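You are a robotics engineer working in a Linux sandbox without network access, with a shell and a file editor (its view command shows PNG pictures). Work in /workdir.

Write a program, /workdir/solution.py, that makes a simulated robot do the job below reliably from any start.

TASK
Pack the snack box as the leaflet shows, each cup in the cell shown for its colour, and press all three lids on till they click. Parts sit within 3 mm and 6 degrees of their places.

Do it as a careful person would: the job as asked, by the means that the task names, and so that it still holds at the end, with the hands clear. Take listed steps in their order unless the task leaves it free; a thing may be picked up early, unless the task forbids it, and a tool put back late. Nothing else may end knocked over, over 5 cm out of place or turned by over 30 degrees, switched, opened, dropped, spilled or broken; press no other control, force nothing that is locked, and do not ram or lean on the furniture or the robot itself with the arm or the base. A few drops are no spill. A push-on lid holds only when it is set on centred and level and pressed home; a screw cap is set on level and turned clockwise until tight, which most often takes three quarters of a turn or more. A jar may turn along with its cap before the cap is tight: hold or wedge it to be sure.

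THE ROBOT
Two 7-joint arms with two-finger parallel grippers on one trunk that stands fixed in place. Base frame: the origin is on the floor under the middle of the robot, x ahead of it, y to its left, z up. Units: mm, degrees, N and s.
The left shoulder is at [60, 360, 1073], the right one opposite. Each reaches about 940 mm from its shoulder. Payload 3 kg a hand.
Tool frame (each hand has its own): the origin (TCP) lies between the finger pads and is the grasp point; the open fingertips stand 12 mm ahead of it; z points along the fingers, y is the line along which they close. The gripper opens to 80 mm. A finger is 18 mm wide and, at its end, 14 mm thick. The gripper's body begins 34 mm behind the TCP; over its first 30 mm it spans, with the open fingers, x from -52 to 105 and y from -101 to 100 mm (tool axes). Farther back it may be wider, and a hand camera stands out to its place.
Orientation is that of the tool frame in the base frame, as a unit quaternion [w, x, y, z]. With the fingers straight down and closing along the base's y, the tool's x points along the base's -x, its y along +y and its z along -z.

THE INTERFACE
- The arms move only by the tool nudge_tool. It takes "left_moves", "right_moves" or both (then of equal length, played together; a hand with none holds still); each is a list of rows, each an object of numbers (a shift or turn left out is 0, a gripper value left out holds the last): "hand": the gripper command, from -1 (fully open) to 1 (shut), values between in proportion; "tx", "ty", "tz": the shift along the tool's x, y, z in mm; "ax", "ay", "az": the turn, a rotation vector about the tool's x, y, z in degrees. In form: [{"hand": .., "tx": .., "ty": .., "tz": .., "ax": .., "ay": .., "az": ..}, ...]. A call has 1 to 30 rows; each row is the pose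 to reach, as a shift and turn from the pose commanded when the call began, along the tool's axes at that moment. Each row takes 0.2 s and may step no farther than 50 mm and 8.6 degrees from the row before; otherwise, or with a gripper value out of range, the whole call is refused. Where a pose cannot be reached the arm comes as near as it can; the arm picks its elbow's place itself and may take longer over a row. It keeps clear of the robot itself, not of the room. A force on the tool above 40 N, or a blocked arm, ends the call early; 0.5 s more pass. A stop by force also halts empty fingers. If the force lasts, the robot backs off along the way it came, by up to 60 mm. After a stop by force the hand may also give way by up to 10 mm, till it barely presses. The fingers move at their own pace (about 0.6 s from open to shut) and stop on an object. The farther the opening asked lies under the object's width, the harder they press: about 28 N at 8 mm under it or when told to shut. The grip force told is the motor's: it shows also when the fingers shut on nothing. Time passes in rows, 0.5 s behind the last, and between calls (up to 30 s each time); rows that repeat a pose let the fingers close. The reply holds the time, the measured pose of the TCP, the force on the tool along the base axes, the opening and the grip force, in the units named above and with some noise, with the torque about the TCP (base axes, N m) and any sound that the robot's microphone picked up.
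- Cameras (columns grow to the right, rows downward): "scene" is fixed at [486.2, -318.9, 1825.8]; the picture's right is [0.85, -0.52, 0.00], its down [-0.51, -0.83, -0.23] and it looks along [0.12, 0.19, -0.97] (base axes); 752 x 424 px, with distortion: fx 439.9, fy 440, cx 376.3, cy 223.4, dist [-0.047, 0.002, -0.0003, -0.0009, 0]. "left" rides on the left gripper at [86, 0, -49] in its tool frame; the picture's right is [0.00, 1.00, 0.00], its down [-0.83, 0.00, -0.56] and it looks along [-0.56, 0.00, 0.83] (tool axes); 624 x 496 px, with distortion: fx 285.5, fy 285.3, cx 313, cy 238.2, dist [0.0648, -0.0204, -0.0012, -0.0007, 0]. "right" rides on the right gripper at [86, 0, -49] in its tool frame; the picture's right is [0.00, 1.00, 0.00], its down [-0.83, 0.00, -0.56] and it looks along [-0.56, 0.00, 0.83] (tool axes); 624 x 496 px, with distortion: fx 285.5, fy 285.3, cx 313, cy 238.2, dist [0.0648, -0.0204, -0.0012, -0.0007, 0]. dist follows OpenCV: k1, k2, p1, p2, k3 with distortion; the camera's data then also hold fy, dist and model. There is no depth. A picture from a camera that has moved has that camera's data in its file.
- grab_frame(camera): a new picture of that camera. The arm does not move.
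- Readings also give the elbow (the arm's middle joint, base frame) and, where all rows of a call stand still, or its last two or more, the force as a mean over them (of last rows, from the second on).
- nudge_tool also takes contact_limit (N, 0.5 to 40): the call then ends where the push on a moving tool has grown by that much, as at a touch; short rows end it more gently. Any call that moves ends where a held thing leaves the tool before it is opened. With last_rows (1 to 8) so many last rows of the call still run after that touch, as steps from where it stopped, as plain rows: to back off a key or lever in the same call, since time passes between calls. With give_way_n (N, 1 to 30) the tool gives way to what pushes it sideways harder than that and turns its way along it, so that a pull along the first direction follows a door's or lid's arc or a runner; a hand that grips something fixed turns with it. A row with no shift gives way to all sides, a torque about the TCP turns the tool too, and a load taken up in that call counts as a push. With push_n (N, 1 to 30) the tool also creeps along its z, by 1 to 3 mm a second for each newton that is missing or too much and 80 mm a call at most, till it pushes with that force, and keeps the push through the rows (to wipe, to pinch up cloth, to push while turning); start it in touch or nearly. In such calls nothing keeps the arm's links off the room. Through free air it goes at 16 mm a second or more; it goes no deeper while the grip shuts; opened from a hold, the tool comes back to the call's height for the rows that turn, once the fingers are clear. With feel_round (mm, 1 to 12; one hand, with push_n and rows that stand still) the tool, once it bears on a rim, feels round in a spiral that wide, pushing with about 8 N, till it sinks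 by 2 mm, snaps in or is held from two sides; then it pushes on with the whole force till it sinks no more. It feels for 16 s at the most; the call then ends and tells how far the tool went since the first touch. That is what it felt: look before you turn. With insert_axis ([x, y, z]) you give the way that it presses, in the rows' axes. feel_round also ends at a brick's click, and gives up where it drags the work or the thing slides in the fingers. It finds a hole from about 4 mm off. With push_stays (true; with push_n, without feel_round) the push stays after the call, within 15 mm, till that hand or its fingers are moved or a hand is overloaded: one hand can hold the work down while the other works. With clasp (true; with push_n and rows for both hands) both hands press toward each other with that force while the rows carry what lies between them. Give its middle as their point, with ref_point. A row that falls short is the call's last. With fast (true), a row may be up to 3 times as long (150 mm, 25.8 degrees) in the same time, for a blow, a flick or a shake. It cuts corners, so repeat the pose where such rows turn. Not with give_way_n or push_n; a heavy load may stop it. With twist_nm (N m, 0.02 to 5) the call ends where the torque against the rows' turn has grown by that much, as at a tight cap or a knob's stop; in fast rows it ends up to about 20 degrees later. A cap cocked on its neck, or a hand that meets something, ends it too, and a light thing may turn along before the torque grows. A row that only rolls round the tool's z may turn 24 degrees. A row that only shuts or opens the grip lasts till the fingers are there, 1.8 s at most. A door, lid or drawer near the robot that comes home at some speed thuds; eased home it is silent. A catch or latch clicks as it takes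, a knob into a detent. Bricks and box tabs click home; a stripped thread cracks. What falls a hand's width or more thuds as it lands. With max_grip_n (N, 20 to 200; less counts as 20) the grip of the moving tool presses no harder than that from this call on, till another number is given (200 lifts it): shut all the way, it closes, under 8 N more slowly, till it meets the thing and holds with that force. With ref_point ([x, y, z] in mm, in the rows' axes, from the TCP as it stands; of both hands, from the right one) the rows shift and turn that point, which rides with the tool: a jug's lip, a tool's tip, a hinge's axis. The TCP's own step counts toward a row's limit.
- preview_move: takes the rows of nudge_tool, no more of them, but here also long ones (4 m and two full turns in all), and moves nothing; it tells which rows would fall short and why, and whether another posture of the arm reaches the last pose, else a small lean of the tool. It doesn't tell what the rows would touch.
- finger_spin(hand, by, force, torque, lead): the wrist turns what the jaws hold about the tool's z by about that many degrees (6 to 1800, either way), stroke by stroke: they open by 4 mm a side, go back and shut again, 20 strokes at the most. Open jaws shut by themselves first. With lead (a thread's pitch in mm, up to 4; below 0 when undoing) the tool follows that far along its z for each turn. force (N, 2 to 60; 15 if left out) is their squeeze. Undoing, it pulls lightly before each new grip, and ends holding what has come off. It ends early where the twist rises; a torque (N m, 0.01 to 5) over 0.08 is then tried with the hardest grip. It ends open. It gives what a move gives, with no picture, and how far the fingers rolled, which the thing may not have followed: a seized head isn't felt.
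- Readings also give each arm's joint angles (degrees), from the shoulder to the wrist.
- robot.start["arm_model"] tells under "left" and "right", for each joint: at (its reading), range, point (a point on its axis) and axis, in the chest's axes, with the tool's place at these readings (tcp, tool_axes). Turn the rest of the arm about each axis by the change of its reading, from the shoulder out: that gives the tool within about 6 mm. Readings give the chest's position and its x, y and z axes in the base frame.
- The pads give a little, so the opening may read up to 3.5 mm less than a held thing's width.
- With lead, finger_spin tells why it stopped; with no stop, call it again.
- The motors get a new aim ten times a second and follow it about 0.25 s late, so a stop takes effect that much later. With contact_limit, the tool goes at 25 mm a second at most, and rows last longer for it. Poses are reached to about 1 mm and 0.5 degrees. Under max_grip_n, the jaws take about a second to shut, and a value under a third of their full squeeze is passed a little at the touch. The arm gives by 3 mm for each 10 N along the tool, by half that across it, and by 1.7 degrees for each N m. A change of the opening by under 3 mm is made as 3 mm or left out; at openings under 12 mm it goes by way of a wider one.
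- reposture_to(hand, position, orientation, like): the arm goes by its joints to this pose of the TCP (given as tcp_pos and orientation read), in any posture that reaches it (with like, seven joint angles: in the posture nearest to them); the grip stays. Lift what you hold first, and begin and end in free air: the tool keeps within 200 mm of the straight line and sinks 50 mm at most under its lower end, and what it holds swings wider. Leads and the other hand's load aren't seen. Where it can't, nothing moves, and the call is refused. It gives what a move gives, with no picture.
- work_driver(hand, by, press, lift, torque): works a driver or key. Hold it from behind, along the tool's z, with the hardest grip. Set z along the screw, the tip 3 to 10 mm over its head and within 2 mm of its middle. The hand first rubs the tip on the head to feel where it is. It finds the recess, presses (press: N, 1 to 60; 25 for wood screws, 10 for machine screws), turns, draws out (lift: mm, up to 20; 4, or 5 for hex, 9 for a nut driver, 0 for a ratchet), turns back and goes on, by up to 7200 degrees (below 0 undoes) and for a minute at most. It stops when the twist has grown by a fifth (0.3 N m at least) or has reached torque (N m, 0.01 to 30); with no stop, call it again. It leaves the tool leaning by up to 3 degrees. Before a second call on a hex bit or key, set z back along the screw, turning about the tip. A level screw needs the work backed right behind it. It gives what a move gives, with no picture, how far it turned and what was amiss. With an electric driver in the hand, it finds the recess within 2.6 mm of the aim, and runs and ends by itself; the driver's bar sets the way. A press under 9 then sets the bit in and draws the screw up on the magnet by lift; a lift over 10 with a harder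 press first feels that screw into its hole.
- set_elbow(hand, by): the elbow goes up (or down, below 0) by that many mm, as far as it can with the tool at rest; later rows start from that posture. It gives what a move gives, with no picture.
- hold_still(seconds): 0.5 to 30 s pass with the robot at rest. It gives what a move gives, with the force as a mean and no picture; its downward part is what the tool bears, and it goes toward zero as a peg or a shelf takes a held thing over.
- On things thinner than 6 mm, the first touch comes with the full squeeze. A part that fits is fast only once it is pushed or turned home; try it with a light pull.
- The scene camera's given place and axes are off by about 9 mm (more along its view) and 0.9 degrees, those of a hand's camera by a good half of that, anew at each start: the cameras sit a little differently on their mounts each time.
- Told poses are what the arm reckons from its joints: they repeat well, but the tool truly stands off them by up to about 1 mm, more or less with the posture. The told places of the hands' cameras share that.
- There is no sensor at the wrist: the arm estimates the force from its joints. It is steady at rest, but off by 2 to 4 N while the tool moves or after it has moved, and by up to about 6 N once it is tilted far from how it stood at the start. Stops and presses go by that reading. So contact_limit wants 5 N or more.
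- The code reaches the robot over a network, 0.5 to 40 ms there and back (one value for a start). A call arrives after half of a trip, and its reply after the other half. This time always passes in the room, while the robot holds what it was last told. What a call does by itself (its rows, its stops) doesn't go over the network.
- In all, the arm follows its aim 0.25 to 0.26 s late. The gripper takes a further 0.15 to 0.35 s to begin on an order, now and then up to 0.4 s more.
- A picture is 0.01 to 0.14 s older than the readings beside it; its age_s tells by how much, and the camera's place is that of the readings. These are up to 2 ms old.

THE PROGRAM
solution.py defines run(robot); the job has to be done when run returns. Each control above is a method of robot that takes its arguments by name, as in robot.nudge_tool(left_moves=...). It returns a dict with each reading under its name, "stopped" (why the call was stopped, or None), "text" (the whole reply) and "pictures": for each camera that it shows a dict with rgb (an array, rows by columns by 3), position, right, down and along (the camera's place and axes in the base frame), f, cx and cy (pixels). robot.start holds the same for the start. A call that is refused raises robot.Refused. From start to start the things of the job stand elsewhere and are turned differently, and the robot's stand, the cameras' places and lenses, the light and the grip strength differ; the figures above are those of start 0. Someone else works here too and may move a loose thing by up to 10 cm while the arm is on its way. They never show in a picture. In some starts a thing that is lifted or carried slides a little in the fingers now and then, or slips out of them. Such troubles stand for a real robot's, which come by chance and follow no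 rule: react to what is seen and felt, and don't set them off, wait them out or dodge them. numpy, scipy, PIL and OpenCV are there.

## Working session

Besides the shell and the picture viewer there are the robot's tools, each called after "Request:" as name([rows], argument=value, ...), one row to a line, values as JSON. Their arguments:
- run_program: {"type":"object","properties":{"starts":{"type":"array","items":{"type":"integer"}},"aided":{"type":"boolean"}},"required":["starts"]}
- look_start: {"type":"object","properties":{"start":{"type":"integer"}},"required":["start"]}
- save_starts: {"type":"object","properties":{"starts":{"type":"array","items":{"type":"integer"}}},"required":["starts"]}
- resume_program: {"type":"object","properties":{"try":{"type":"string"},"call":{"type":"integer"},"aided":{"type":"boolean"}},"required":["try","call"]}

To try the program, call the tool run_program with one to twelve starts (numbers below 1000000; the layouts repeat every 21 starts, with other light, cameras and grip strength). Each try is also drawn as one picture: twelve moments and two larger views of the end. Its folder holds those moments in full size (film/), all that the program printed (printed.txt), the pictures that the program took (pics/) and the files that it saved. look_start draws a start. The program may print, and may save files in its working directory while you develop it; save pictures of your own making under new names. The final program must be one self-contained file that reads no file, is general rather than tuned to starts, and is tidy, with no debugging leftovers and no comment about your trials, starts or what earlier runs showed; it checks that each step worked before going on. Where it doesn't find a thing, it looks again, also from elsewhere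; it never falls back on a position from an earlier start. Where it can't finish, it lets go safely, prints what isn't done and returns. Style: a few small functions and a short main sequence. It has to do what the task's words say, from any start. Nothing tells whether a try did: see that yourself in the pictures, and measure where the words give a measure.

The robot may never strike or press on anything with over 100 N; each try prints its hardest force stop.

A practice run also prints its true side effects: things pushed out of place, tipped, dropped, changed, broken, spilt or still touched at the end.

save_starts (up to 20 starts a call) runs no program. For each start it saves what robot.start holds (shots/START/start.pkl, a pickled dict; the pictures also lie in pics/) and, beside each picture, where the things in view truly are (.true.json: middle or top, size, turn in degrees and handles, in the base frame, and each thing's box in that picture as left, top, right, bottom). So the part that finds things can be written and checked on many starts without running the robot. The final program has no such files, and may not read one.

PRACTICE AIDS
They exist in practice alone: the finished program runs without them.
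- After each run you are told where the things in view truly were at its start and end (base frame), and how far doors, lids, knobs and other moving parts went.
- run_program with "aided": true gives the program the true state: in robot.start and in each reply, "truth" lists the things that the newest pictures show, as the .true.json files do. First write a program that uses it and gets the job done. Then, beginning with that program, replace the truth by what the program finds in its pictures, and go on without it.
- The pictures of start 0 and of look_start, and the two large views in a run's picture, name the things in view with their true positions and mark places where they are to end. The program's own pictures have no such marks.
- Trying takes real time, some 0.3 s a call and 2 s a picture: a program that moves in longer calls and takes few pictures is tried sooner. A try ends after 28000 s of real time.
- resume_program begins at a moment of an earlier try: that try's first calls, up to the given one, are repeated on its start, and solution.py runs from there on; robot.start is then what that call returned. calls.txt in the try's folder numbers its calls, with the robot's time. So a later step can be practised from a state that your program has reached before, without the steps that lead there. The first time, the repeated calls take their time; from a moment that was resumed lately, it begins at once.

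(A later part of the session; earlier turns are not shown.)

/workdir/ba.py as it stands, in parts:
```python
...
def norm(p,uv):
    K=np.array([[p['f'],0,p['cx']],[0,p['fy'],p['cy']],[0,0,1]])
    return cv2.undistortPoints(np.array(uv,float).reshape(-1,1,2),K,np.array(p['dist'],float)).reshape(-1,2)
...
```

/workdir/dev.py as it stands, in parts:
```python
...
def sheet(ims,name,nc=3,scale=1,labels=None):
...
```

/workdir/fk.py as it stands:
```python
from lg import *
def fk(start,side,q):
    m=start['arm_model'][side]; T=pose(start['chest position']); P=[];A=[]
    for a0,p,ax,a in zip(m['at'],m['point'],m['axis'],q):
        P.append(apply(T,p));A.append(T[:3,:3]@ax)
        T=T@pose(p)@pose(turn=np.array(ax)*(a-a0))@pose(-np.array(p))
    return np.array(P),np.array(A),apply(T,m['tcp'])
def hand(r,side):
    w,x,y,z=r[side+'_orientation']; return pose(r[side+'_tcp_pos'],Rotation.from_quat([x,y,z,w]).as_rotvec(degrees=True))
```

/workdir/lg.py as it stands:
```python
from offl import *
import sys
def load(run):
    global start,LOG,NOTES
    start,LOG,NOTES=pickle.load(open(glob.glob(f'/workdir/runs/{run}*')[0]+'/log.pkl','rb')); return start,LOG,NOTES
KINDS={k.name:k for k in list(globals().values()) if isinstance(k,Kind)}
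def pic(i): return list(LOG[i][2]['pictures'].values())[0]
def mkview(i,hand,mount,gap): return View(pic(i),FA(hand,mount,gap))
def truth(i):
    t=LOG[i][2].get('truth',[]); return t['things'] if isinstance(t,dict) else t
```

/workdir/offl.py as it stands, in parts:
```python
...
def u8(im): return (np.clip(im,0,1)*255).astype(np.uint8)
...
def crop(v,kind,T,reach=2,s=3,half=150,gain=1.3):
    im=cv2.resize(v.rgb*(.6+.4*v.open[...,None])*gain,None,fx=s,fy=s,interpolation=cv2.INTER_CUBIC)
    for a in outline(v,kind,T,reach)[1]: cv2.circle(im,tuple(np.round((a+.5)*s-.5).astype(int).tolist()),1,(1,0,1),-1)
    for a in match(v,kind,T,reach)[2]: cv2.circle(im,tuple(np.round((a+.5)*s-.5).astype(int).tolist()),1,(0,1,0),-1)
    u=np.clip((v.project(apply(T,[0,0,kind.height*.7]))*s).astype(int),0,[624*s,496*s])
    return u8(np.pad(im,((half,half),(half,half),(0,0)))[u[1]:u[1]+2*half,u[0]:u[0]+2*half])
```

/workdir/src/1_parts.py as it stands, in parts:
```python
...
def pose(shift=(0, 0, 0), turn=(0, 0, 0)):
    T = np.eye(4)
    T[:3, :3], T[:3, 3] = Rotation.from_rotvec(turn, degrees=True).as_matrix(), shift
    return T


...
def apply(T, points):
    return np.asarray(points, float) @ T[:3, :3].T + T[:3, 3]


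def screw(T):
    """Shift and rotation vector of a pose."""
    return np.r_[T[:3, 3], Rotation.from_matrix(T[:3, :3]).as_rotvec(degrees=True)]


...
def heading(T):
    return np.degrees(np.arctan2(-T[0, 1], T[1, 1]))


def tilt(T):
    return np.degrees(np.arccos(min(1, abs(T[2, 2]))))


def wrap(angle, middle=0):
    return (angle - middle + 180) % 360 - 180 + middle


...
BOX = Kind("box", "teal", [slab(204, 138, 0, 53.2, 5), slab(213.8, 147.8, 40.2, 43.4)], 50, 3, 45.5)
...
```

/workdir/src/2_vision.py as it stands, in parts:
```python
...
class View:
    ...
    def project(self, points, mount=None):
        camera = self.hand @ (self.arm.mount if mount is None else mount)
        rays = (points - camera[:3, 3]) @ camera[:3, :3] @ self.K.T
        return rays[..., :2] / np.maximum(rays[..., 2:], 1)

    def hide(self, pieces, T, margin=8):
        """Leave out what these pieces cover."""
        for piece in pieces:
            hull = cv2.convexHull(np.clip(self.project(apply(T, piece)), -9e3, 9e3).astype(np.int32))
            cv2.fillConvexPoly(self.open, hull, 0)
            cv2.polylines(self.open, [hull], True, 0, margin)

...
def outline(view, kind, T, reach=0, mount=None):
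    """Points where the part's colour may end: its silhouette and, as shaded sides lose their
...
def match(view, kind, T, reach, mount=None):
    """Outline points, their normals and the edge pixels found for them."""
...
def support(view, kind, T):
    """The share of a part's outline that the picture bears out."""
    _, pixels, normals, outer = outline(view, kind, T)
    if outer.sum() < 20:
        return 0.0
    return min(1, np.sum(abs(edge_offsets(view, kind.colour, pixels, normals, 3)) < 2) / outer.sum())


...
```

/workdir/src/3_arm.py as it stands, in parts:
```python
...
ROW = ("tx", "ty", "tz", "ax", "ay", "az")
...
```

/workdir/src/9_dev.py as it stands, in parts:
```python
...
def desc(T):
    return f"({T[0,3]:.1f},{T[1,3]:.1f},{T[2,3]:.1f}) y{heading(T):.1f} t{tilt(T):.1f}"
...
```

View /workdir/tmp/a.jpg

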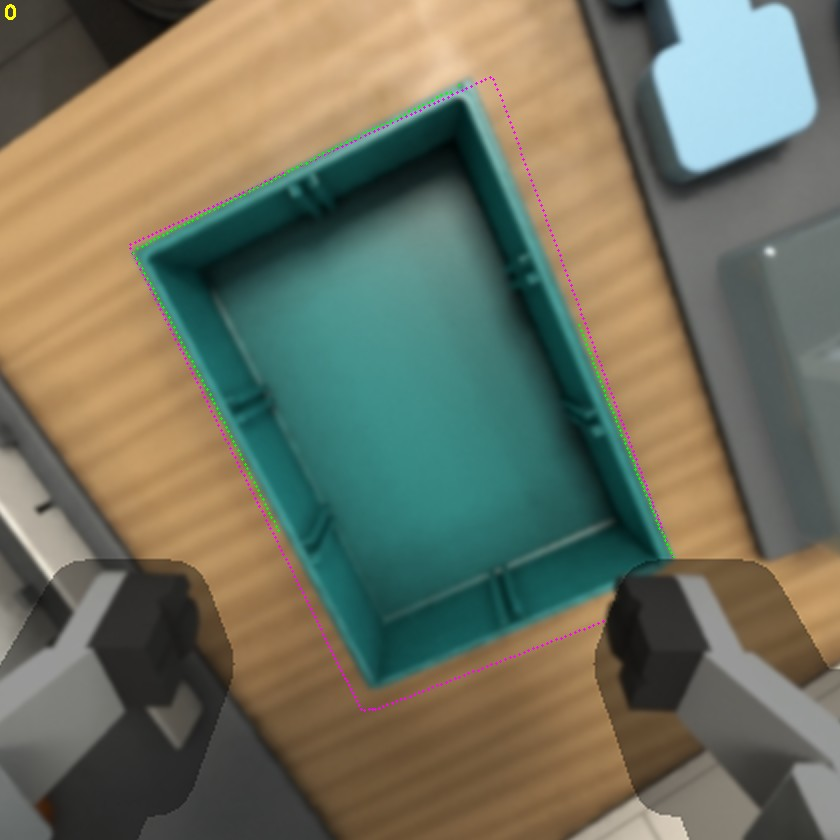

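```bash
cd /workdir && cat > inh.py <<'E'
from fk import *
np.set_printoptions(precision=1)
start,LOG,NOTES=load(sys.argv[1])
def tpose(i,kind,near):
    c=[t for t in truth(i) if t['name'].endswith(kind.name)]
    t=min(c,key=lambda t:norm(t['centre']-near)); return t
prev=None
for n,(what,name,T,vs) in enumerate(NOTES):
    if what!='held': continue
    i,H,mount,gapp=vs[0]; kind=KINDS[name]
    try: t=tpose(i,kind,H[:3,3])
    except ValueError: continue
    tr=apply(inv(H),t['centre']); est=apply(inv(H)@T,(0,0,kind.height/2))
    v=mkview(*vs[0])
    s=f"true {tr} t{t['tilt']} est-true {est-tr} t{tilt(T):.1f} s{support(v,kind,T):.2f} p{np.degrees(np.arcsin(H[2,0])):.0f}"
    if H[2,3]>822 and prev and prev[0]==name: print(f'n{n}',name[:9],prev[1],'->',s,'| slide',tr-prev[2])
    prev=(name,s,tr)
for i,(n,k,r) in enumerate(LOG):
    if 'left the tool' in r['text']:
        side='left' if 'left_moves' in k else 'right'
        print('SLIP',i,r['stopped'][:20],r[side+'_tcp_pos'],'from',[x[2][side+'_tcp_pos'] for x in LOG[:i] if side+'_moves' in x[1]][-1],r.get('heard'))
        for t in truth(i+1):
            if norm(np.array(t['centre'][:2])-r[side+'_tcp_pos'][:2])<110: print('    ',t['name'],t['centre'],t['yaw'],t['tilt'])
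E
python3 inh.py 008_start2; python3 inh.py 008_start5; python3 - <<'E'
from lg import *
start,LOG,NOTES=load('008_start2')
ims=[]
for n in (20,28,36):
    what,name,T,vs=NOTES[n]; v=mkview(*vs[0]); ims.append(crop(v,KINDS[name],T,3,2,260))
for n in (44,45,51):
    what,name,T,vs=NOTES[n]; v=mkview(*vs[0]); ims.append(crop(v,KINDS[name],T,3,2,260))
sheet(ims,'a.jpg',3)
E
```

```text
n5 short div true [ 0.  -0.3 18.4] t1 est-true [-0.9 -0.1  0.1] t0.7 s0.99 p-0 -> true [-0.1 -0.1 18.4] t1 est-true [-0.9 -0.4  1.4] t1.5 s0.71 p0 | slide [-0.1  0.2  0. ]
n11 short div true [-0.6  0.6 18.4] t1 est-true [-0.3 -0.9 -0.6] t1.2 s0.97 p0 -> true [-0.1  0.3 18.2] t1 est-true [-0.8 -0.5 -0.6] t1.2 s0.86 p-0 | slide [ 0.5 -0.3 -0.2]
n17 cooling b true [-0.9 -0.7 12.3] t0 est-true [-0.   0.3 -0.6] t0.1 s0.93 p0 -> true [-1.1 -0.2 12. ] t0 est-true [ 0.1 -0.2 -0.3] t0.6 s0.88 p-0 | slide [-0.2  0.5 -0.3]
n25 cooling b true [ 0.6  0.1 12.6] t0 est-true [-0.9 -0.5 -0.6] t0.3 s0.87 p-0 -> true [ 0.  -0.3 12.8] t1 est-true [-0.2 -0.2 -1. ] t0.6 s0.57 p0 | slide [-0.6 -0.4  0.2]
n33 cooling b true [-0.  -0.4 12.3] t0 est-true [-0.6  0.1 -0.5] t0.1 s0.89 p0 -> true [-0.1  0.1 12.7] t0 est-true [-0.4 -0.7 -1.2] t0.4 s0.61 p0 | slide [-0.   0.5  0.4]
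n39 long divi true [-15.9   0.4   8.9] t1 est-true [-0.1 -0.8 -1.8] t0.7 s1.00 p-0 -> true [-16.2  -0.8   9.2] t0 est-true [ 0.2  0.4 -1.9] t0.4 s0.93 p-0 | slide [-0.3 -1.1  0.3]
n45 olive cup true [-1.   0.2 22.9] t13 est-true [-0.7 -0.6  0.1] t13.9 s0.92 p-13 -> true [-0.6 -0.8 22.7] t1 est-true [-0.8  0.4 -0. ] t1.1 s0.90 p-0 | slide [ 0.4 -1.  -0.2]
n51 cheese cu true [-0.1 -0.  22. ] t0 est-true [-0.6 -0.3  0.5] t0.5 s1.00 p0 -> true [ 0.   0.4 22.1] t0 est-true [-0.8 -0.7  0.6] t1.1 s0.92 p0 | slide [0.1 0.4 0.1]
n57 cucumber  true [ 0.2  0.4 22.4] t0 est-true [-0.3 -0.6 -0.3] t0.2 s0.86 p0 -> true [ 0.5 -0.1 22. ] t0 est-true [-0.8 -0.1  0.2] t1.3 s0.89 p-0 | slide [ 0.3 -0.5 -0.4]
n63 pepper cu true [ 1.1 -0.2 22.8] t1 est-true [-1.1  0.2  0.5] t0.2 s0.88 p-0 -> true [ 1.2  0.  22.7] t1 est-true [-1.2 -0.1  0.6] t0.2 s1.00 p0 | slide [ 0.1  0.2 -0.1]
n69 hummus po true [-0.5  0.1 22.7] t0 est-true [-0.6 -0.4  0.3] t0.4 s1.00 p-0 -> true [-1.  -0.1 22.3] t0 est-true [-0.1 -0.1  0.8] t0.9 s1.00 p-0 | slide [-0.5 -0.2 -0.4]
n75 hummus po true [ 0.7  0.1 22.2] t0 est-true [-1.  -0.3  0.4] t0.6 s1.00 p-0 -> true [ 0.1 -0.3 22.6] t0 est-true [-0.3  0.2  0. ] t0.7 s1.00 p0 | slide [-0.6 -0.4  0.4]
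n81 dip lid true [-0.4  0.6  7.7] t10 est-true [-0.5 -0.9  0.8] t9.8 s1.00 p9 -> true [-1.  -0.1  8.1] t0 est-true [-0.4 -0.3  0.8] t1.1 s0.93 p-0 | slide [-0.6 -0.7  0.4]
n87 dip lid true [-2.2  0.5  9.5] t0 est-true [ 0.1 -0.8  0.2] t0.1 s1.00 p20 -> true [-1.7  0.3  8.9] t0 est-true [-0.8 -0.7  1. ] t0.2 s1.00 p20 | slide [ 0.6 -0.1 -0.6]
n93 box lid true [-0.6  0.3 25.2] t0 est-true [ 0.4 -0.4 -1.2] t0.9 s0.36 p-0 -> true [-2.  -0.3 25.2] t0 est-true [ 3.5 -0.3 -3.7] t0.9 s0.75 p-0 | slide [-1.4 -0.7  0. ]
SLIP 164 stopped in row 4 (le [568.1, 352.9, 845.5] from [568.1, 352.7, 770.4] None
     cooling block [562.0, 459.0, 758.0] -59.0 0
     cooling block [568.0, 355.0, 758.0] -90.0 0
     snack box lid board [660.0, 353.0, 744.0] -90.0 0
SLIP 209 stopped in row 4 (le [582.8, 365.8, 848.4] from [562.2, 458.2, 849.2] None
     cooling block [575.0, 401.0, 758.0] -66.0 0
     snack box lid board [660.0, 353.0, 744.0] -90.0 0
n5 short div true [-1.8 -0.6 18.8] t1 est-true [ 0.7  0.8 -3.6] t0.9 s0.98 p-0 -> true [-0.6 -0.  18.5] t1 est-true [-0.8  0.2 -2.9] t0.4 s0.74 p0 | slide [ 1.2  0.6 -0.3]
n11 short div true [-0.5 -0.6 18.1] t0 est-true [ 0.6  0.6 -2.8] t0.6 s0.95 p-0 -> true [ 1.5 -0.4 17.8] t0 est-true [-1.3  0.4 -1.9] t1.6 s0.67 p-0 | slide [ 2.   0.2 -0.3]
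n17 cooling b true [ 1.3  0.1 11.7] t0 est-true [-1.2  0.3 -0.1] t0.4 s0.90 p0 -> true [ 1.3 -0.8 12. ] t0 est-true [-1.2  1.2 -0.4] t0.7 s0.88 p-0 | slide [ 0.1 -0.9  0.3]
n23 cooling b true [ 0.7  0.4 12.3] t0 est-true [-1.1 -0.1  0.2] t0.3 s0.89 p-0 -> true [ 0.1 -0.6 12.6] t1 est-true [-0.4  1.2 -0.4] t0.6 s0.67 p0 | slide [-0.6 -1.   0.3]
n29 cooling b true [ 1.1 -0.6 11.6] t0 est-true [-1.6  1.   0.3] t0.3 s0.90 p0 -> true [ 0.1 -0.9 11.7] t0 est-true [-0.4  1.6 -0.1] t0.1 s0.74 p0 | slide [-1.  -0.3  0.1]
n35 long divi true [-16.7  -0.7   9.1] t0 est-true [ 0.8  0.7 -0.3] t1.2 s0.62 p-0 -> true [-17.5  -0.6   9.3] t1 est-true [ 4.   1.1 11.6] t13.5 s0.81 p0 | slide [-0.9  0.1  0.2]
n41 olive cup true [ 1.1 -0.4 22.9] t0 est-true [-1.2  0.2  0.9] t1.6 s0.85 p-0 -> true [ 1.5 -0.8 22.6] t0 est-true [-1.6  0.9  0.3] t2.3 s0.84 p0 | slide [ 0.3 -0.5 -0.3]
n47 cheese cu true [ 1.1 -1.  22.1] t0 est-true [-1.2  0.8  0.6] t0.8 s1.00 p-0 -> true [ 1.1 -1.3 22.3] t0 est-true [-1.5  1.1  0.3] t0.3 s0.91 p-0 | slide [ 0.  -0.3  0.2]
n53 cucumber  true [ 1.8 -0.9 23. ] t0 est-true [-0.7  0.8  0.3] t1.2 s0.67 p-0 -> true [ 1.1 -0.7 22.5] t1 est-true [-0.9  0.9  0.7] t1.9 s0.91 p-0 | slide [-0.6  0.1 -0.5]
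n59 pepper cu true [ 0.7 -1.3 22.4] t0 est-true [-1.4  1.2  0.5] t1.1 s0.83 p-0 -> true [ 0.6 -0.6 22.6] t0 est-true [-1.6  0.5  0.1] t0.8 s0.97 p-0 | slide [-0.1  0.6  0.2]
n65 hummus po true [ 0.6 -0.8 22.6] t0 est-true [-1.   0.5  0.8] t0.6 s1.00 p-0 -> true [ 0.6 -0.9 23.1] t0 est-true [-1.2  0.5  0.3] t0.2 s0.97 p0 | slide [ 0.1 -0.1  0.5]
n71 hummus po true [ 1.3 -0.3 23.2] t1 est-true [-1.7  0.3  0.8] t0.9 s1.00 p0 -> true [ 1.3 -0.4 23.5] t1 est-true [-1.4  0.4  0.4] t1.6 s1.00 p-0 | slide [ 0.  -0.1  0.3]
n82 dip lid true [-6.1  1.1  7.3] t0 est-true [-0.  -1.3  0.3] t1.4 s0.47 p38 -> true [-5.2  0.4  7.6] t0 est-true [-0.9 -0.5  0.2] t0.4 s0.59 p38 | slide [ 0.9 -0.7  0.3]
n88 box lid true [ 1.4 -0.1 24.4] t0 est-true [-0.9  0.4  1.2] t2.0 s0.24 p0 -> true [ 1.2  0.5 24.1] t0 est-true [ 2.2  0.5 -3.6] t0.4 s0.55 p-0 | slide [-0.2  0.6 -0.3]
```

View /workdir/tmp/a.jpg

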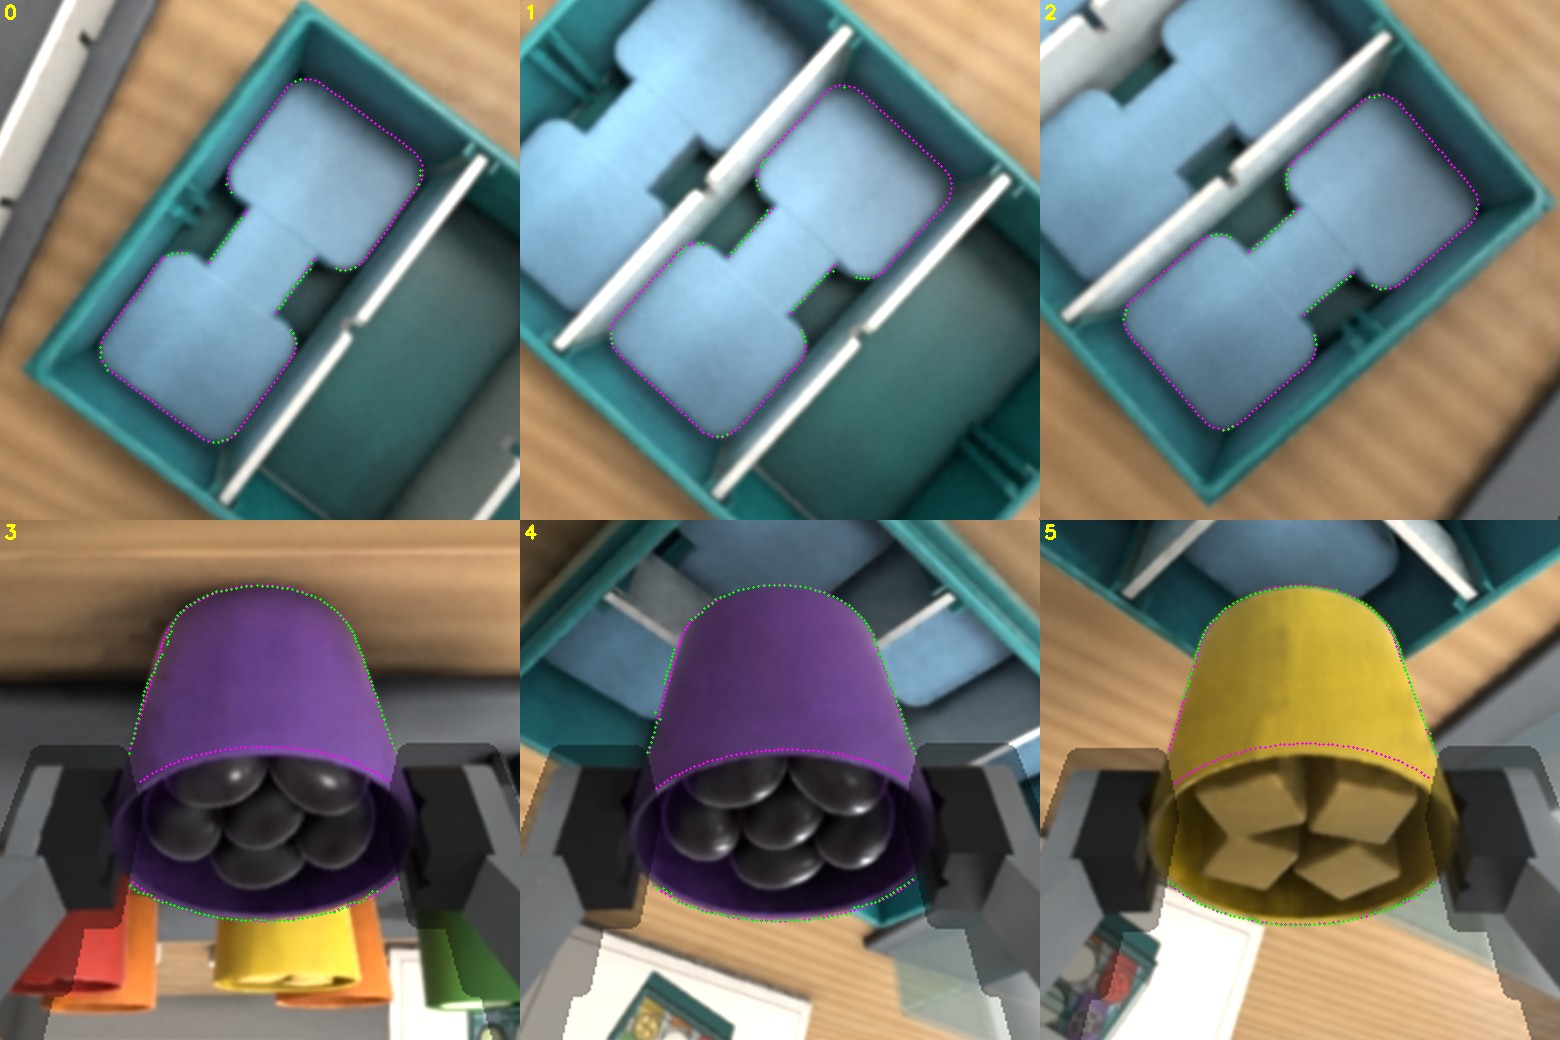

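```bash
cd /workdir && grep "box box\|short by\|after" runs/008_start2/printed.txt | sed -n 22,58p | cut -c1-170; python3 - <<'E'
from lg import *
start,LOG,NOTES=load('008_start2')
ims=[]
for n in (46,52,64):
    what,name,T,vs=NOTES[n]; v=mkview(*vs[0]); h=NOTES[n-1]; v.hide(KINDS[h[1]].pieces,h[2]); im=v.rgb*(.6+.4*v.open[...,None])*1.3
    for a in outline(v,BOX,T)[1]: cv2.circle(im,tuple(np.round(a).astype(int).tolist()),1,(1,0,1),-1)
    for a in match(v,BOX,T,3)[2]: cv2.circle(im,tuple(np.round(a).astype(int).tolist()),1,(0,1,0),-1)
    ims.append(u8(im))
sheet(ims,'a.jpg',3)
E
```

```text
[244] n36 after cooling block (636.3,121.0,743.8) y168.6 t0.0 sup [0.3] off [-0.3 -0.8 -0.1 -0.   0.  -0.2] | true-est [-0.3 -0.   0.2] y-101.0 t0
[261] n40 box box (622.9,55.0,739.9) y79.0 t0.0 sup [0.98] | true-est [ 0.1 -0.   0.1] y-101.0 t0
[265] short by 0.6318769295083939 [0.3 0.2]
[272] n41 box box (622.6,55.1,739.9) y79.1 t0.0 sup [0.96] | true-est [ 0.4 -0.1  0.1] y-101.0 t0
[272] n42 after long divider (623.2,54.7,763.9) y78.8 t0.0 sup [1.0] off [-0.3 -0.7  0.1  0.   0.  -0.3] | true-est [-0.2  0.3  0.3] y79.0 t0
[290] n46 box box (624.0,57.8,739.9) y79.2 t0.0 sup [0.8] | true-est [-1.  -2.8  0.1] y-101.0 t0
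[294] short by 1.411156039948196 [-0.3 -0. ]
[301] n47 box box (623.3,54.9,739.9) y79.0 t0.0 sup [0.98] | true-est [-0.3  0.1  0.1] y-101.0 t0
[301] n48 after olive cup (580.1,-1.4,764.2) y79.0 t0.1 sup [1.0] off [ 2.8 -1.7  0.3  0.   0.  -0. ] | true-est [-0.2  0.4 -0.2] y-87.0 t0
[319] n52 box box (623.4,55.1,739.9) y79.2 t0.0 sup [1.0] | true-est [-0.4 -0.1  0.1] y-101.0 t0
[323] short by 1.8445366633894764 [-1.  0.]
[330] n53 box box (623.6,54.7,739.9) y79.0 t0.0 sup [0.98] | true-est [-0.6  0.3  0.1] y-101.0 t0
[330] n54 after cheese cup (666.9,112.4,764.1) y79.0 t0.0 sup [1.0] off [-1.4  1.7  0.2 -0.  -0.  -0. ] | true-est [ 0.1 -0.4 -0.1] y-57.0 t0
[348] n58 box box (623.6,55.6,739.9) y79.2 t0.0 sup [0.95] | true-est [-0.6 -0.6  0.1] y-101.0 t0
[352] short by 1.3276335875980294 [-0.3  0. ]
[359] n59 box box (623.7,55.0,739.9) y79.1 t0.0 sup [0.9] | true-est [-0.7  0.   0.1] y-101.0 t0
[359] n60 after cucumber cup (603.5,127.4,764.1) y79.0 t0.0 sup [1.0] off [ 1.1  0.2  0.2 -0.   0.  -0.1] | true-est [-0.5 -0.5 -0.1] y31.0 t0
[374] n64 box box (623.7,57.1,739.9) y79.1 t0.0 sup [0.69] | true-est [-0.7 -2.1  0.1] y-101.0 t0
[378] short by 1.1065177729319657 [-0.1  0.3]
[385] n65 box box (623.2,55.0,739.9) y79.0 t0.0 sup [0.82] | true-est [-0.2 -0.   0.1] y-101.0 t0
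[385] n66 after pepper cup (642.5,-14.3,764.1) y79.0 t0.0 sup [1.0] off [ 2.   1.1  0.2 -0.   0.  -0. ] | true-est [-0.5  0.2 -0.1] y-56.0 t0
[403] n70 box box (623.6,54.9,739.9) y79.0 t0.0 sup [0.9] | true-est [-0.6  0.1  0.1] y-101.0 t0
[407] short by 0.6410935302052394 [-0.  -0.8]
[414] n71 box box (622.6,55.0,739.9) y78.9 t0.0 sup [1.0] | true-est [0.4 0.  0.1] y-101.0 t0
[414] n72 after hummus pot (591.5,61.4,764.0) y78.9 t0.0 sup [1.0] off [ 0.3 -1.5  0.2  0.   0.  -0.1] | true-est [ 0.5 -0.4 -0. ] y125.0 t0
[432] n76 box box (623.4,55.0,739.9) y79.1 t0.0 sup [0.84] | true-est [-0.4 -0.   0.1] y-101.0 t0
[436] short by 0.7946833517596588 [-0.3 -0. ]
[443] n77 box box (623.4,54.9,739.9) y79.0 t0.0 sup [0.97] | true-est [-0.4  0.1  0.1] y-101.0 t0
[443] n78 after hummus pot (655.6,48.1,764.2) y78.9 t0.0 sup [1.0] off [-0.4  0.4  0.3 -0.  -0.  -0.1] | true-est [ 0.4 -0.1 -0.2] y-49.0 t0
   [445] right t593.8 {} [851.1, -94.9, 905.1] F [-1.9, 0.5, -0.1] open 79.9 0.0 right hand out of reach, approached as far as the arm can: row 4 (row 4: the arm is stret
[466] n82 box box (623.4,54.9,739.9) y79.0 t0.0 sup [0.4] | true-est [-0.4  0.1  0.1] y-101.0 t0
[470] short by 5.295091133495134 [1.2 0.3]
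[481] n83 box box (622.5,54.9,739.9) y79.0 t0.0 sup [1.0] | true-est [0.5 0.1 0.1] y-101.0 t0
[481] n84 after dip lid (591.3,62.0,800.1) y79.1 t0.0 sup [0.94] off [ 1.  -1.3  0.2 -0.   0.   0. ] | true-est [ 0.7  0.  -0.1] y133.0 t0
   [499] right t677.4 {} [758.4, -182.8, 950.9] F [-1.7, 0.8, 0.6] open 79.7 0.0 right hand out of reach, approached as far as the arm can: row 4 (row 4: the arm is stret
[518] n88 box box (623.5,55.5,739.9) y79.0 t0.0 sup [0.83] | true-est [-0.5 -0.5  0.1] y-101.0 t0
[521] short by 4.80248413334607 [-0.2  0.9]
```

View /workdir/tmp/a.jpg

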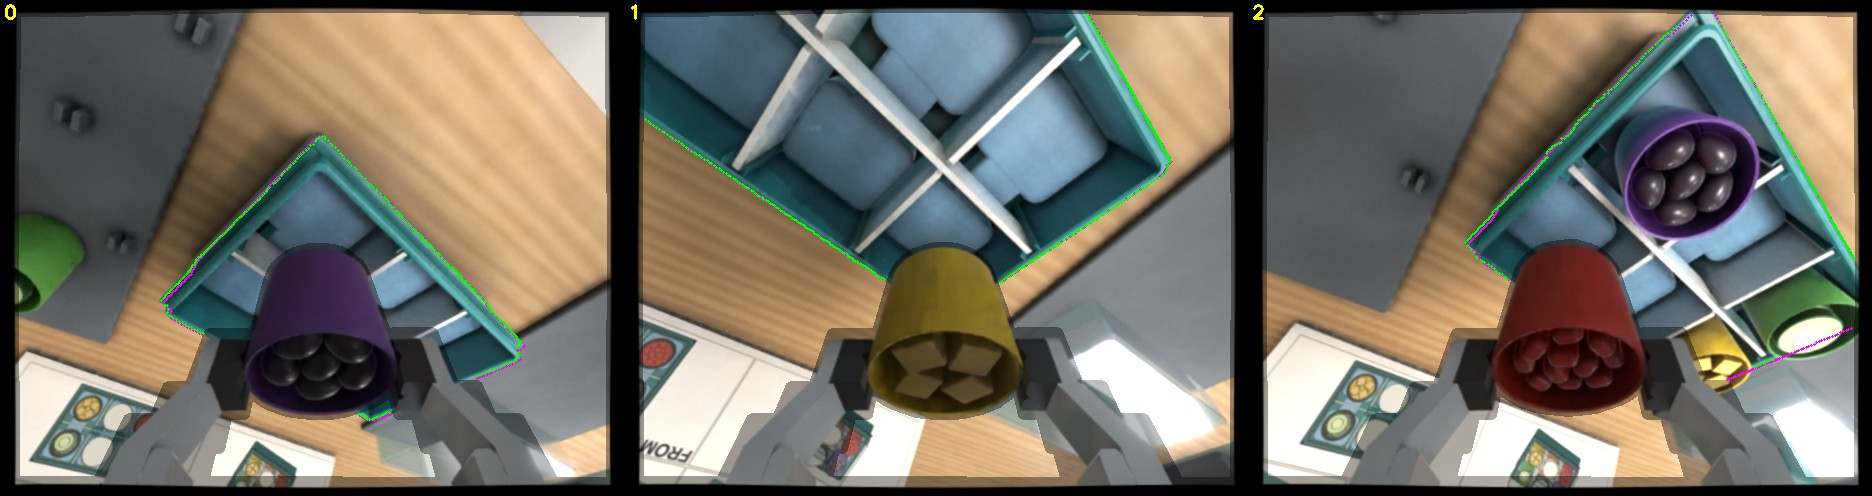

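```bash
cd /workdir && nproc; free -g | head -2; for d in runs/007* runs/008*; do echo $d $(stat -c '%w | %y' $d | cut -c12-19,50-57) $(ls -l --time-style=+%T $d/pics | sed -n '2p;$p' | awk '{print $6}') $(ls -l --time-style=+%T $d/log.pkl | awk '{print $5,$6}'); done; du -sh runs; df -h . | tail -1; python3 - <<'E'
from fk import *
start,LOG,NOTES=load('008_start2')
import collections
print(collections.Counter(n for n,k,r in LOG))
# how much do trims help
for i,(n,k,r) in list(enumerate(LOG))[272:302]:
    s='right'
    if n=='nudge_tool': print(i,r['t'],len(k[s+'_moves']),{a:round(b,1) for a,b in k[s+'_moves'][-1].items()},r[s+'_tcp_pos'])
    else: print(i,n)
E
```

```text
2
               total        used        free      shared  buff/cache   available
Mem:               3           0           3           0           0           3
runs/007_start1 16:07:1816:19:22 00:00:00 00:00:00 82970812 16:18:48
runs/008_start0 16:28:3116:30:04 00:00:00 00:00:00 19687196 16:29:54
runs/008_start19 16:28:2916:30:32 00:00:00 00:00:00 27201350 16:30:23
runs/008_start2 16:28:3016:45:54 00:00:00 00:00:00 132532541 16:45:20
runs/008_start5 16:28:3016:45:33 00:00:00 00:00:00 129738566 16:45:02
651M	runs
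/dev/vda        252G  2.1G   80G   3% /
Counter({'nudge_tool': 443, 'grab_frame': 137})
272 360.0 10 {'tx': -0.9, 'ty': 339.4, 'tz': -5.1, 'ax': -10.6, 'ay': -9.8, 'az': 19.4} [440.9, -239.4, 901.5]
273 grab_frame
274 364.8 20 {'tx': 6.7, 'ty': -4.8, 'tz': 60.8, 'ax': -42.6, 'ay': -3.4, 'az': 127.5} [466.7, -258.5, 848.9]
275 grab_frame
276 366.4 3 {'hand': -0.7} [466.6, -258.5, 849.0]
277 367.9 5 {'tx': -3.4, 'ty': 2.2, 'tz': 36.8, 'ax': -2.1, 'ay': -26.9, 'az': 0.0} [461.1, -257.9, 812.6]
278 368.8 2 {'tx': -0.1, 'ty': 0.6, 'tz': 0.3, 'ax': 0.3, 'ay': 0.3, 'az': -0.5} [460.8, -256.9, 811.8]
279 369.7 2 {'tx': -0.6, 'ty': -0.4, 'tz': -0.4, 'ax': -0.1, 'ay': -0.3, 'az': 0.3} [461.7, -257.2, 812.6]
280 371.4 6 {'tx': 6.1, 'ty': -0.2, 'tz': 23.5, 'ax': -0.1, 'ay': 0.3, 'az': 0.3} [460.6, -257.0, 788.4]
281 372.3 2 {'tx': -0.7, 'ty': -0.3, 'tz': 0.2, 'ax': 0.2, 'ay': 0.1, 'az': -0.3} [461.9, -257.8, 788.4]
282 373.2 2 {'tx': 0.6, 'ty': 0.5, 'tz': -0.1, 'ax': -0.2, 'ay': -0.3, 'az': 0.4} [461.9, -256.7, 788.3]
283 374.1 2 {'tx': 0.6, 'ty': -0.6, 'tz': -0.2, 'ax': -0.3, 'ay': 0.3, 'az': -0.3} [460.7, -256.8, 788.1]
284 376.2 3 {'hand': -0.1} [460.7, -257.5, 788.0]
285 grab_frame
286 377.7 5 {'tx': -19.5, 'ty': 0.9, 'tz': -81.7, 'ax': -0.0, 'ay': -0.0, 'az': -0.0} [460.8, -258.0, 872.6]
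287 380.9 13 {'tx': -114.4, 'ty': 253.5, 'tz': 30.9, 'ax': -3.3, 'ay': 13.2, 'az': -33.5} [577.9, -3.6, 871.0]
288 381.8 2 {'tx': 0.5, 'ty': 0.3, 'tz': 10.1, 'ax': 0.1, 'ay': -0.3, 'az': -0.3} [578.0, -3.6, 861.7]
289 grab_frame
290 382.7 2 {'tx': -2.2, 'ty': 1.2, 'tz': 6.1, 'ax': -0.9, 'ay': -0.5, 'az': -0.1} [578.4, -0.9, 855.6]
291 383.7 2 {'tx': -0.4, 'ty': -0.8, 'tz': 0.0, 'ax': 0.2, 'ay': 0.2, 'az': -0.1} [579.6, -2.0, 855.4]
292 384.6 2 {'tx': 0.0, 'ty': 0.8, 'tz': -0.2, 'ax': 0.2, 'ay': 0.2, 'az': -0.1} [579.6, -0.8, 855.0]
293 387.3 11 {'tx': 0.8, 'ty': -0.9, 'tz': 45.4, 'ax': -0.0, 'ay': -0.4, 'az': -0.1} [578.9, -1.4, 810.0]
294 grab_frame
295 388.8 3 {'hand': -0.5} [578.9, -1.4, 810.0]
296 390.4 5 {'tx': -0.4, 'ty': 0.4, 'tz': -45.0, 'ax': 0.0, 'ay': 0.0, 'az': 0.0} [578.8, -2.4, 855.1]
297 391.3 2 {'tx': 0.0, 'ty': 0.0, 'tz': 0.0, 'ax': 0.0, 'ay': 0.0, 'az': 0.0} [578.8, -2.2, 855.0]
298 392.8 3 {'hand': -1.0} [578.8, -2.2, 855.0]
299 395.9 13 {'tx': -21.4, 'ty': 42.8, 'tz': -58.4, 'ax': 18.0, 'ay': 31.6, 'az': -58.1} [571.6, 44.8, 914.5]
300 grab_frame
301 398.2 8 {'tx': 216.9, 'ty': -17.9, 'tz': 157.1, 'ax': -11.1, 'ay': -9.7, 'az': 20.0} [610.8, -221.2, 904.4]
```

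```bash
cd /workdir && python3 - <<'E'
from fk import *
np.set_printoptions(precision=1)
start,LOG,NOTES=load('008_start2')
for s in ('right',):
    cmd=hand(start,s); E=[]
    for i,(n,k,r) in enumerate(LOG):
        if s+'_moves' not in k: continue
        row=k[s+'_moves'][-1]; v=np.array([row.get(a,0) for a in ROW]); cmd=cmd@pose(v[:3],v[3:]); H=hand(r,s)
        if r['stopped'] or 'out of reach' in r['text'] or 'push_n' in k: cmd=H; print(i,'reset'); continue
        e=np.r_[H[:3,3]-cmd[:3,3],screw(inv(cmd)@H)[3:]]
        if 272<=i<330: print(i,len(k[s+'_moves']),e, (cmd[:3,:3]@v[:3]).round(0))
E
```

```text
30 reset
117 reset
272 10 [-0.3  0.9  0.4  0.2 -0.2  0.2] [-244. -236.    3.]
274 20 [0.2 0.4 0.4 0.1 0.2 0.2] [-20.  -6. -57.]
276 3 [0.1 0.4 0.5 0.1 0.2 0. ] [0. 0. 0.]
277 5 [-0.2 -0.2  0.8 -0.2 -0.   0.5] [ 12.   3. -35.]
278 2 [-0.7  0.2  0.2 -0.1  0.3  0.2] [ 0.  1. -0.]
279 2 [-0.3  0.3  0.5 -0.   0.1 -0.1] [ 0. -0.  1.]
280 6 [-1.   0.6  0.5 -0.2 -0.1  0.3] [ -0.  -0. -24.]
281 2 [-0.4  0.1  0.6 -0.   0.2 -0.1] [ 1. -0. -0.]
282 2 [ 0.2  0.6  0.5  0.2 -0.   0.2] [-1.  1. -0.]
283 2 [-0.4  1.1  0.3 -0.  -0.2 -0.1] [-1. -1.  0.]
284 3 [-0.4  0.4  0.2 -0.  -0.2 -0.1] [0. 0. 0.]
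286 5 [-0.6 -0.1  0.8 -0.  -0.2 -0.1] [ 0.  0. 84.]
287 13 [-0.3  0.1  0.1 -0.   0.2  0.3] [-47. 274. -31.]
288 2 [0.4 0.2 0.9 0.1 0.1 0.1] [ -0.  -0. -10.]
290 2 [-0.4  0.6  0.9 -0.  -0.1  0.2] [ 1.  2. -6.]
291 2 [ 0.  -0.   0.7 -0.2 -0.3  0.2] [ 1. -0. -0.]
292 2 [ 0.5  0.5  0.1 -0.2  0.1  0.3] [-0.  1.  0.]
293 11 [0.  0.6 0.6 0.1 0.2 0.4] [  0.  -0. -45.]
295 3 [ 0.   0.6  0.6  0.1  0.2 -0.1] [0. 0. 0.]
296 5 [ 0.  -0.3  0.7  0.1  0.2 -0.1] [-0. -0. 45.]
297 2 [ 0.  -0.1  0.6  0.1  0.2 -0.1] [-0. -0. -0.]
298 3 [ 0.  -0.1  0.6  0.1  0.2 -0.1] [0. 0. 0.]
299 13 [-0.3  0.4  0.9 -0.  -0.  -0.1] [-47.  47.  36.]
301 8 [-0.2 -0.2  0.4 -0.2 -0.2 -0.1] [ -65. -254.  -55.]
303 13 [-0.9 -0.4  0.  -0.2 -0.2  0.2] [ -2.  -4. -61.]
305 3 [-0.9 -0.4  0.  -0.2 -0.2  0.1] [0. 0. 0.]
306 4 [-0.5  0.   0.6 -0.1  0.   0.2] [  1.   1. -32.]
307 2 [-0.4  0.3  0.1 -0.   0.2  0.3] [-0. -0. -1.]
308 2 [-0.4  0.5 -0.3 -0.  -0.1 -0.1] [-0. -0.  1.]
309 5 [-0.4  0.   0.   0.1  0.1  0.1] [ -0.  -0. -24.]
310 2 [-0.9  0.6  0.3  0.2  0.4  0.2] [ 0.  0. -0.]
311 2 [-0.1  0.1  0.5  0.2  0.   0.5] [ 1. -1. -0.]
312 2 [-0.6  0.5 -0.3 -0.2 -0.3  0.1] [-1.  1. -0.]
313 3 [-0.5  0.5 -0.3 -0.1  0.2  0.1] [0. 0. 0.]
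315 5 [-0.5  0.3 -0.2 -0.1  0.4  0.2] [-0.  0. 80.]
316 16 [ 0.3  0.5  0.4  0.  -0.   0.3] [-150.  334.   -4.]
317 2 [ 0.  -0.4  0.6  0.1  0.2 -0.1] [  1.  -0. -11.]
319 2 [-0.1  0.3  0.3  0.2 -0.2  0.3] [ 0.  1. -5.]
320 2 [ 0.5  0.3  0.3  0.2 -0.1  0. ] [ 0. -1.  0.]
321 2 [ 1.2  0.2  0.1  0.1 -0.1 -0.2] [-1. -0.  0.]
322 11 [ 0.3  0.2  1.   0.1 -0.1  0.1] [ -1.   0. -46.]
324 3 [ 0.3  0.2  1.1  0.1 -0.1  0.1] [0. 0. 0.]
325 5 [ 0.4  0.   0.7  0.1 -0.1  0.1] [ 0.  0. 45.]
326 2 [ 0.4  0.   0.5  0.1 -0.1  0.1] [0. 0. 0.]
327 3 [ 0.3  0.   0.5  0.1 -0.1  0.1] [0. 0. 0.]
328 21 [ 0.1 -0.1  1.  -0.2 -0.1 -0. ] [-22. -30.  64.]
445 reset
469 reset
475 reset
499 reset
528 reset
529 reset
530 reset
531 reset
532 reset
533 reset
```

```bash
cd /workdir && cat > mv.py <<'E'
from fk import *
np.set_printoptions(precision=0)
# unexplained jumps of things between pictures
for run in sys.argv[1:]:
    start,LOG,NOTES=load(run)
    known={}
    for i,(n,k,r) in enumerate(LOG):
        if n!='grab_frame': continue
        by={}
        for t in truth(i): by.setdefault(t['name'],[]).append(t)
        for name,ts in by.items():
            old=known.setdefault(name,[])
            for t in ts:
                c=np.array(t['centre'])
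                if old and min(norm(c-o) for o in old)>6 and i>56 and c[2]<780:
                    inbox=any(b['name']=='snack box' and b is not t and norm(np.array(b['centre'][:2])-c[:2])<85 for b in truth(i))
                    if not inbox: print(run,i,name,c,t['yaw'],t['tilt'],'nearest old',min(old,key=lambda o:norm(c-o)))
                old.append(c)
E
python3 mv.py 007 008_start2 008_start5; python3 - <<'E'
from fk import *
# check wrist model against joints
def wrist(sh,T):
    along=T[:3,2]; hub=flange=T[:3,3]-207*along-sh
    for _ in range(3):
        level=np.cross((0,0,1),hub); level/=norm(level); span=min(norm(hub),715)
        bend=12+np.degrees(np.arccos((span**2+393**2-327**2)/(2*393*span)))
        fore=pose(turn=level*bend)[:3,:3]@hub
        axis=np.cross(fore,along); axis/=norm(axis)
        hub=flange-88*np.cross(along,axis)
    return hub+sh,axis,np.degrees(np.arctan2(np.cross(axis,T[:3,1])@along,axis@T[:3,1]))
start,LOG,NOTES=load('008_start5')
for side in('right','left'):
  sh=np.add(start['chest position'],start['arm_model'][side]['point'][1]); E=[]
  for i,(n,k,r) in enumerate(LOG):
    if side+'_moves' in k:
        q=r[side+'_joint angles'];P,A,_=fk(start,side,q); h,a,j=wrist(sh,hand(r,side))
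        E.append((norm(h-P[5]),np.degrees(np.arccos(min(1,a@A[5]))),wrap(j-q[6]),q[2],norm(P[5]-sh),q[3]))
        if 'out of reach' in r['text']: print(i,np.array(E[-1]),norm(h-sh),r['text'].split('can:')[1][:90])
  print(np.percentile(E,[0,5,50,95,100],axis=0))
E
```

```text
007 364 hummus pot [ 668. -339.  770.] -82.0 0 nearest old [ 678. -331.  770.]
007 374 snack box [595.  13. 767.] -1.0 0 nearest old [593.  19. 767.]
008_start2 68 snack box [622.  56. 767.] -101.0 0 nearest old [662.  85. 767.]
008_start2 210 cooling block [575. 401. 758.] -66.0 0 nearest old [568. 355. 758.]
008_start5 69 snack box [659.  -2. 767.] 179.0 0 nearest old [722. 107. 767.]
008_start5 507 dip lid [811. -21. 746.] 42.0 0 nearest old [876. -37. 746.]
30 [  2.18   1.33   1.4    7.1  718.96  22.7 ] 719.0920347006384  row 5 (row 5: the arm is stretched; short by 1.0 mm and 5.0 degrees)
right joints allow a
32 [  1.04   0.58   0.65   7.1  719.37  25.5 ] 719.846332210302  row 2 (row 2: the arm is stretched; short by 5.0 mm and 7.0 degrees)
right joints allow a
34 [  1.23   0.54   0.72   5.   719.4   27.2 ] 719.3725164043426  row 1 (row 1: the arm is stretched; short by 5.0 mm and 3.0 degrees)
right joints allow a
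36 [  1.26   0.48   0.5    5.   719.37  25.5 ] 719.4029204593897  row 2 (row 2: the arm is stretched; short by 5.0 mm and 3.0 degrees)
right joints allow a
38 [  1.41   0.28   0.57   3.8  719.4   27.3 ] 719.6059087842409  row 1 (row 1: the arm is stretched; short by 3.0 mm and 3.0 degrees)
right joints allow a
495 [  8.53   5.23   5.25 -10.4  719.38  27.7 ] 720.7376384045373  row 9 (row 9: the arm is stretched; short by 5.0 mm and 6.0 degrees)
right joints allow a
496 [  8.9    6.02   6.   -10.5  719.22  24.1 ] 720.7409431919604  row 1 (row 1: the arm is stretched; short by 5.0 mm and 7.0 degrees)
right joints allow a
497 [  8.23   5.66   5.66 -11.2  719.4   26.3 ] 720.6778794155874  row 1 (row 1: the arm is stretched; short by 7.0 mm and 7.0 degrees)
right joints allow a
499 [  8.66   6.01   5.95 -11.2  719.28  24.6 ] 720.9282095280724  row 1 (row 1: the arm is stretched; short by 6.0 mm and 7.0 degrees)
right joints allow a
500 [  8.51   5.83   5.84 -13.1  719.41  27.1 ] 720.5484644987461  row 1 (row 1: the arm is stretched; short by 6.0 mm and 7.0 degrees)
right joints allow a
501 [ 11.08   7.1    7.15 -22.9  719.01  30.6 ] 720.6867261957249  row 1 (row 1: the arm is stretched; short by 6.0 mm and 7.0 degrees)
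right joints allow a
506 [ 11.47   7.45   7.49 -23.2  719.39  26.  ] 720.6827375043281  row 1 (row 1: the arm is stretched; short by 4.0 mm and 4.0 degrees)
right joints allow a
508 [ 10.97   7.27   7.33 -19.8  719.12  30.  ] 719.9673842262129  row 5 (row 5: the arm is stretched; short by 21.0 mm and 6.0 degrees)
right joints allow 
509 [ 11.26   7.46   7.47 -19.8  719.41  26.4 ] 720.4801773857512  row 1 (row 1: the arm is stretched; short by 17.0 mm and 5.0 degrees)
right joints allow 
511 [ 10.88   7.28   7.38 -19.7  719.41  26.7 ] 720.4704989926868  row 1 (row 1: the arm is stretched; short by 4.0 mm and 5.0 degrees)
right joints allow a
[[  0.33   0.08 -12.15 -47.7  304.11  22.7 ]
 [  1.49   1.11 -10.95 -19.8  456.4   30.97]
 [ 11.21   7.39   2.24  -6.45 641.29  80.9 ]
 [ 17.25  11.24  10.21  14.1  718.81 128.6 ]
 [ 21.65  14.22  14.13  23.3  719.41 157.8 ]]
528 [  4.63   2.34  79.72  -8.6  719.16  24.3 ] 719.4455811681178  row 12 (row 12: the arm is stretched; short by 4.0 mm and 7.0 degrees)
right_tcp_pos: [46
[[   0.16    0.   -167.99  -17.1   303.04   22.8 ]
 [   0.44    0.   -160.59  -16.14  504.79   60.36]
 [   4.68    3.13    0.4     0.8   612.24   90.4 ]
 [  14.59    9.5   116.14   17.5   688.9   118.12]
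 [  28.42   18.41  168.53   32.7   719.16  158.  ]]
```

```bash
cd /workdir && rm -f tmp/a.jpg && cat > boxdim.py <<'E'
from lg import *
from scipy.optimize import least_squares
sets=[]
for run in ('008_start0','008_start2','008_start5','008_start19'):
    start,LOG,NOTES=load(run)
    for what,name,T,vs in NOTES:
        if what=='calib' and np.ptp([heading(v[1]) for v in vs])>100:
            views=[mkview(*v) for v in vs]; sets.append((T,views,[match(v,BOX,T,3) for v in views],[t for t in truth(vs[0][0]) if t['name']=='snack box'][0]))
print(len(sets))
# residual by edge class (mm, outward positive)
for T,views,ms,t in sets:
    R={}
    for v,(p,n,e) in zip(views,ms):
        P=apply(T,p); d=apply(inv(v.hand@v.arm.mount),P)[:,2]; r=((e-v.project(P))*n).sum(1)*d/285
        for z in (0,40.2,43.4,53.2):
            R.setdefault(z,[]).extend(r[abs(p[:,2]-z)<.01])
    print(desc(T),t['centre'],t['yaw'],{z:(len(r),round(float(np.median(r)),2),round(float(np.std(r)),2)) for z,r in R.items() if r}, screw(views[0].arm.mount).round(1))
E
python3 boxdim.py; python3 - <<'E'
from lg import *
start,LOG,NOTES=load('008_start2')
ims=[]
for n in (92,93,96):
    what,name,T,vs=NOTES[n]; v=mkview(*vs[0]); ims.append(crop(v,KINDS[name],T,3,3 if n<96 else 2,300,1.5))
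sheet(ims,'a.jpg',3)
E
```

```text
6
(686.5,-25.0,739.4) y173.9 t0.0 [687.0, -25.0, 767.0] 174.0 {0: (144, 0.0, 0.35), 40.2: (233, 0.29, 0.2), 43.4: (1326, -0.01, 0.51), 53.2: (1278, 0.02, 0.35)} [ 88.7  -1.6 -45.4 -27.4 -26.5  87.4]
(662.2,85.7,739.9) y78.6 t0.0 [662.0, 85.0, 767.0] -101.0 {0: (180, 0.47, 0.49), 40.2: (114, 0.27, 0.28), 43.4: (1226, -0.11, 0.47), 53.2: (1481, 0.05, 0.28)} [ 80.1   0.  -36.2 -26.8 -26.4  86.9]
(661.9,85.3,739.9) y78.6 t0.0 [662.0, 85.0, 767.0] -101.0 {0: (221, -0.52, 0.43), 40.2: (96, 0.49, 0.5), 43.4: (1495, -0.08, 0.56), 53.2: (1033, 0.06, 0.31)} [ 92.   -1.7 -51.2 -26.8 -27.3  87.5]
(722.7,106.9,739.3) y178.1 t0.0 [722.0, 107.0, 767.0] 178.0 {0: (148, -0.71, 0.53), 40.2: (203, -0.01, 0.33), 43.4: (1339, -0.05, 0.45), 53.2: (1307, -0.02, 0.29)} [ 75.    7.  -40.6 -27.  -27.4  87.4]
(721.4,107.7,739.7) y179.1 t0.0 [722.0, 107.0, 767.0] 178.0 {0: (28, -1.43, 0.32), 40.2: (264, 0.43, 0.54), 43.4: (1370, -0.19, 0.46), 53.2: (1323, 0.09, 0.22)} [ 81.    2.3 -48.8 -26.7 -26.3  86.9]
(811.3,60.6,739.2) y83.2 t0.0 [811.0, 60.0, 767.0] -97.0 {0: (248, -0.89, 0.69), 40.2: (530, 0.05, 0.29), 43.4: (541, -0.18, 0.7), 53.2: (1336, 0.0, 0.4)} [ 91.8  -1.9 -48.7 -27.1 -26.7  87.1]
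```

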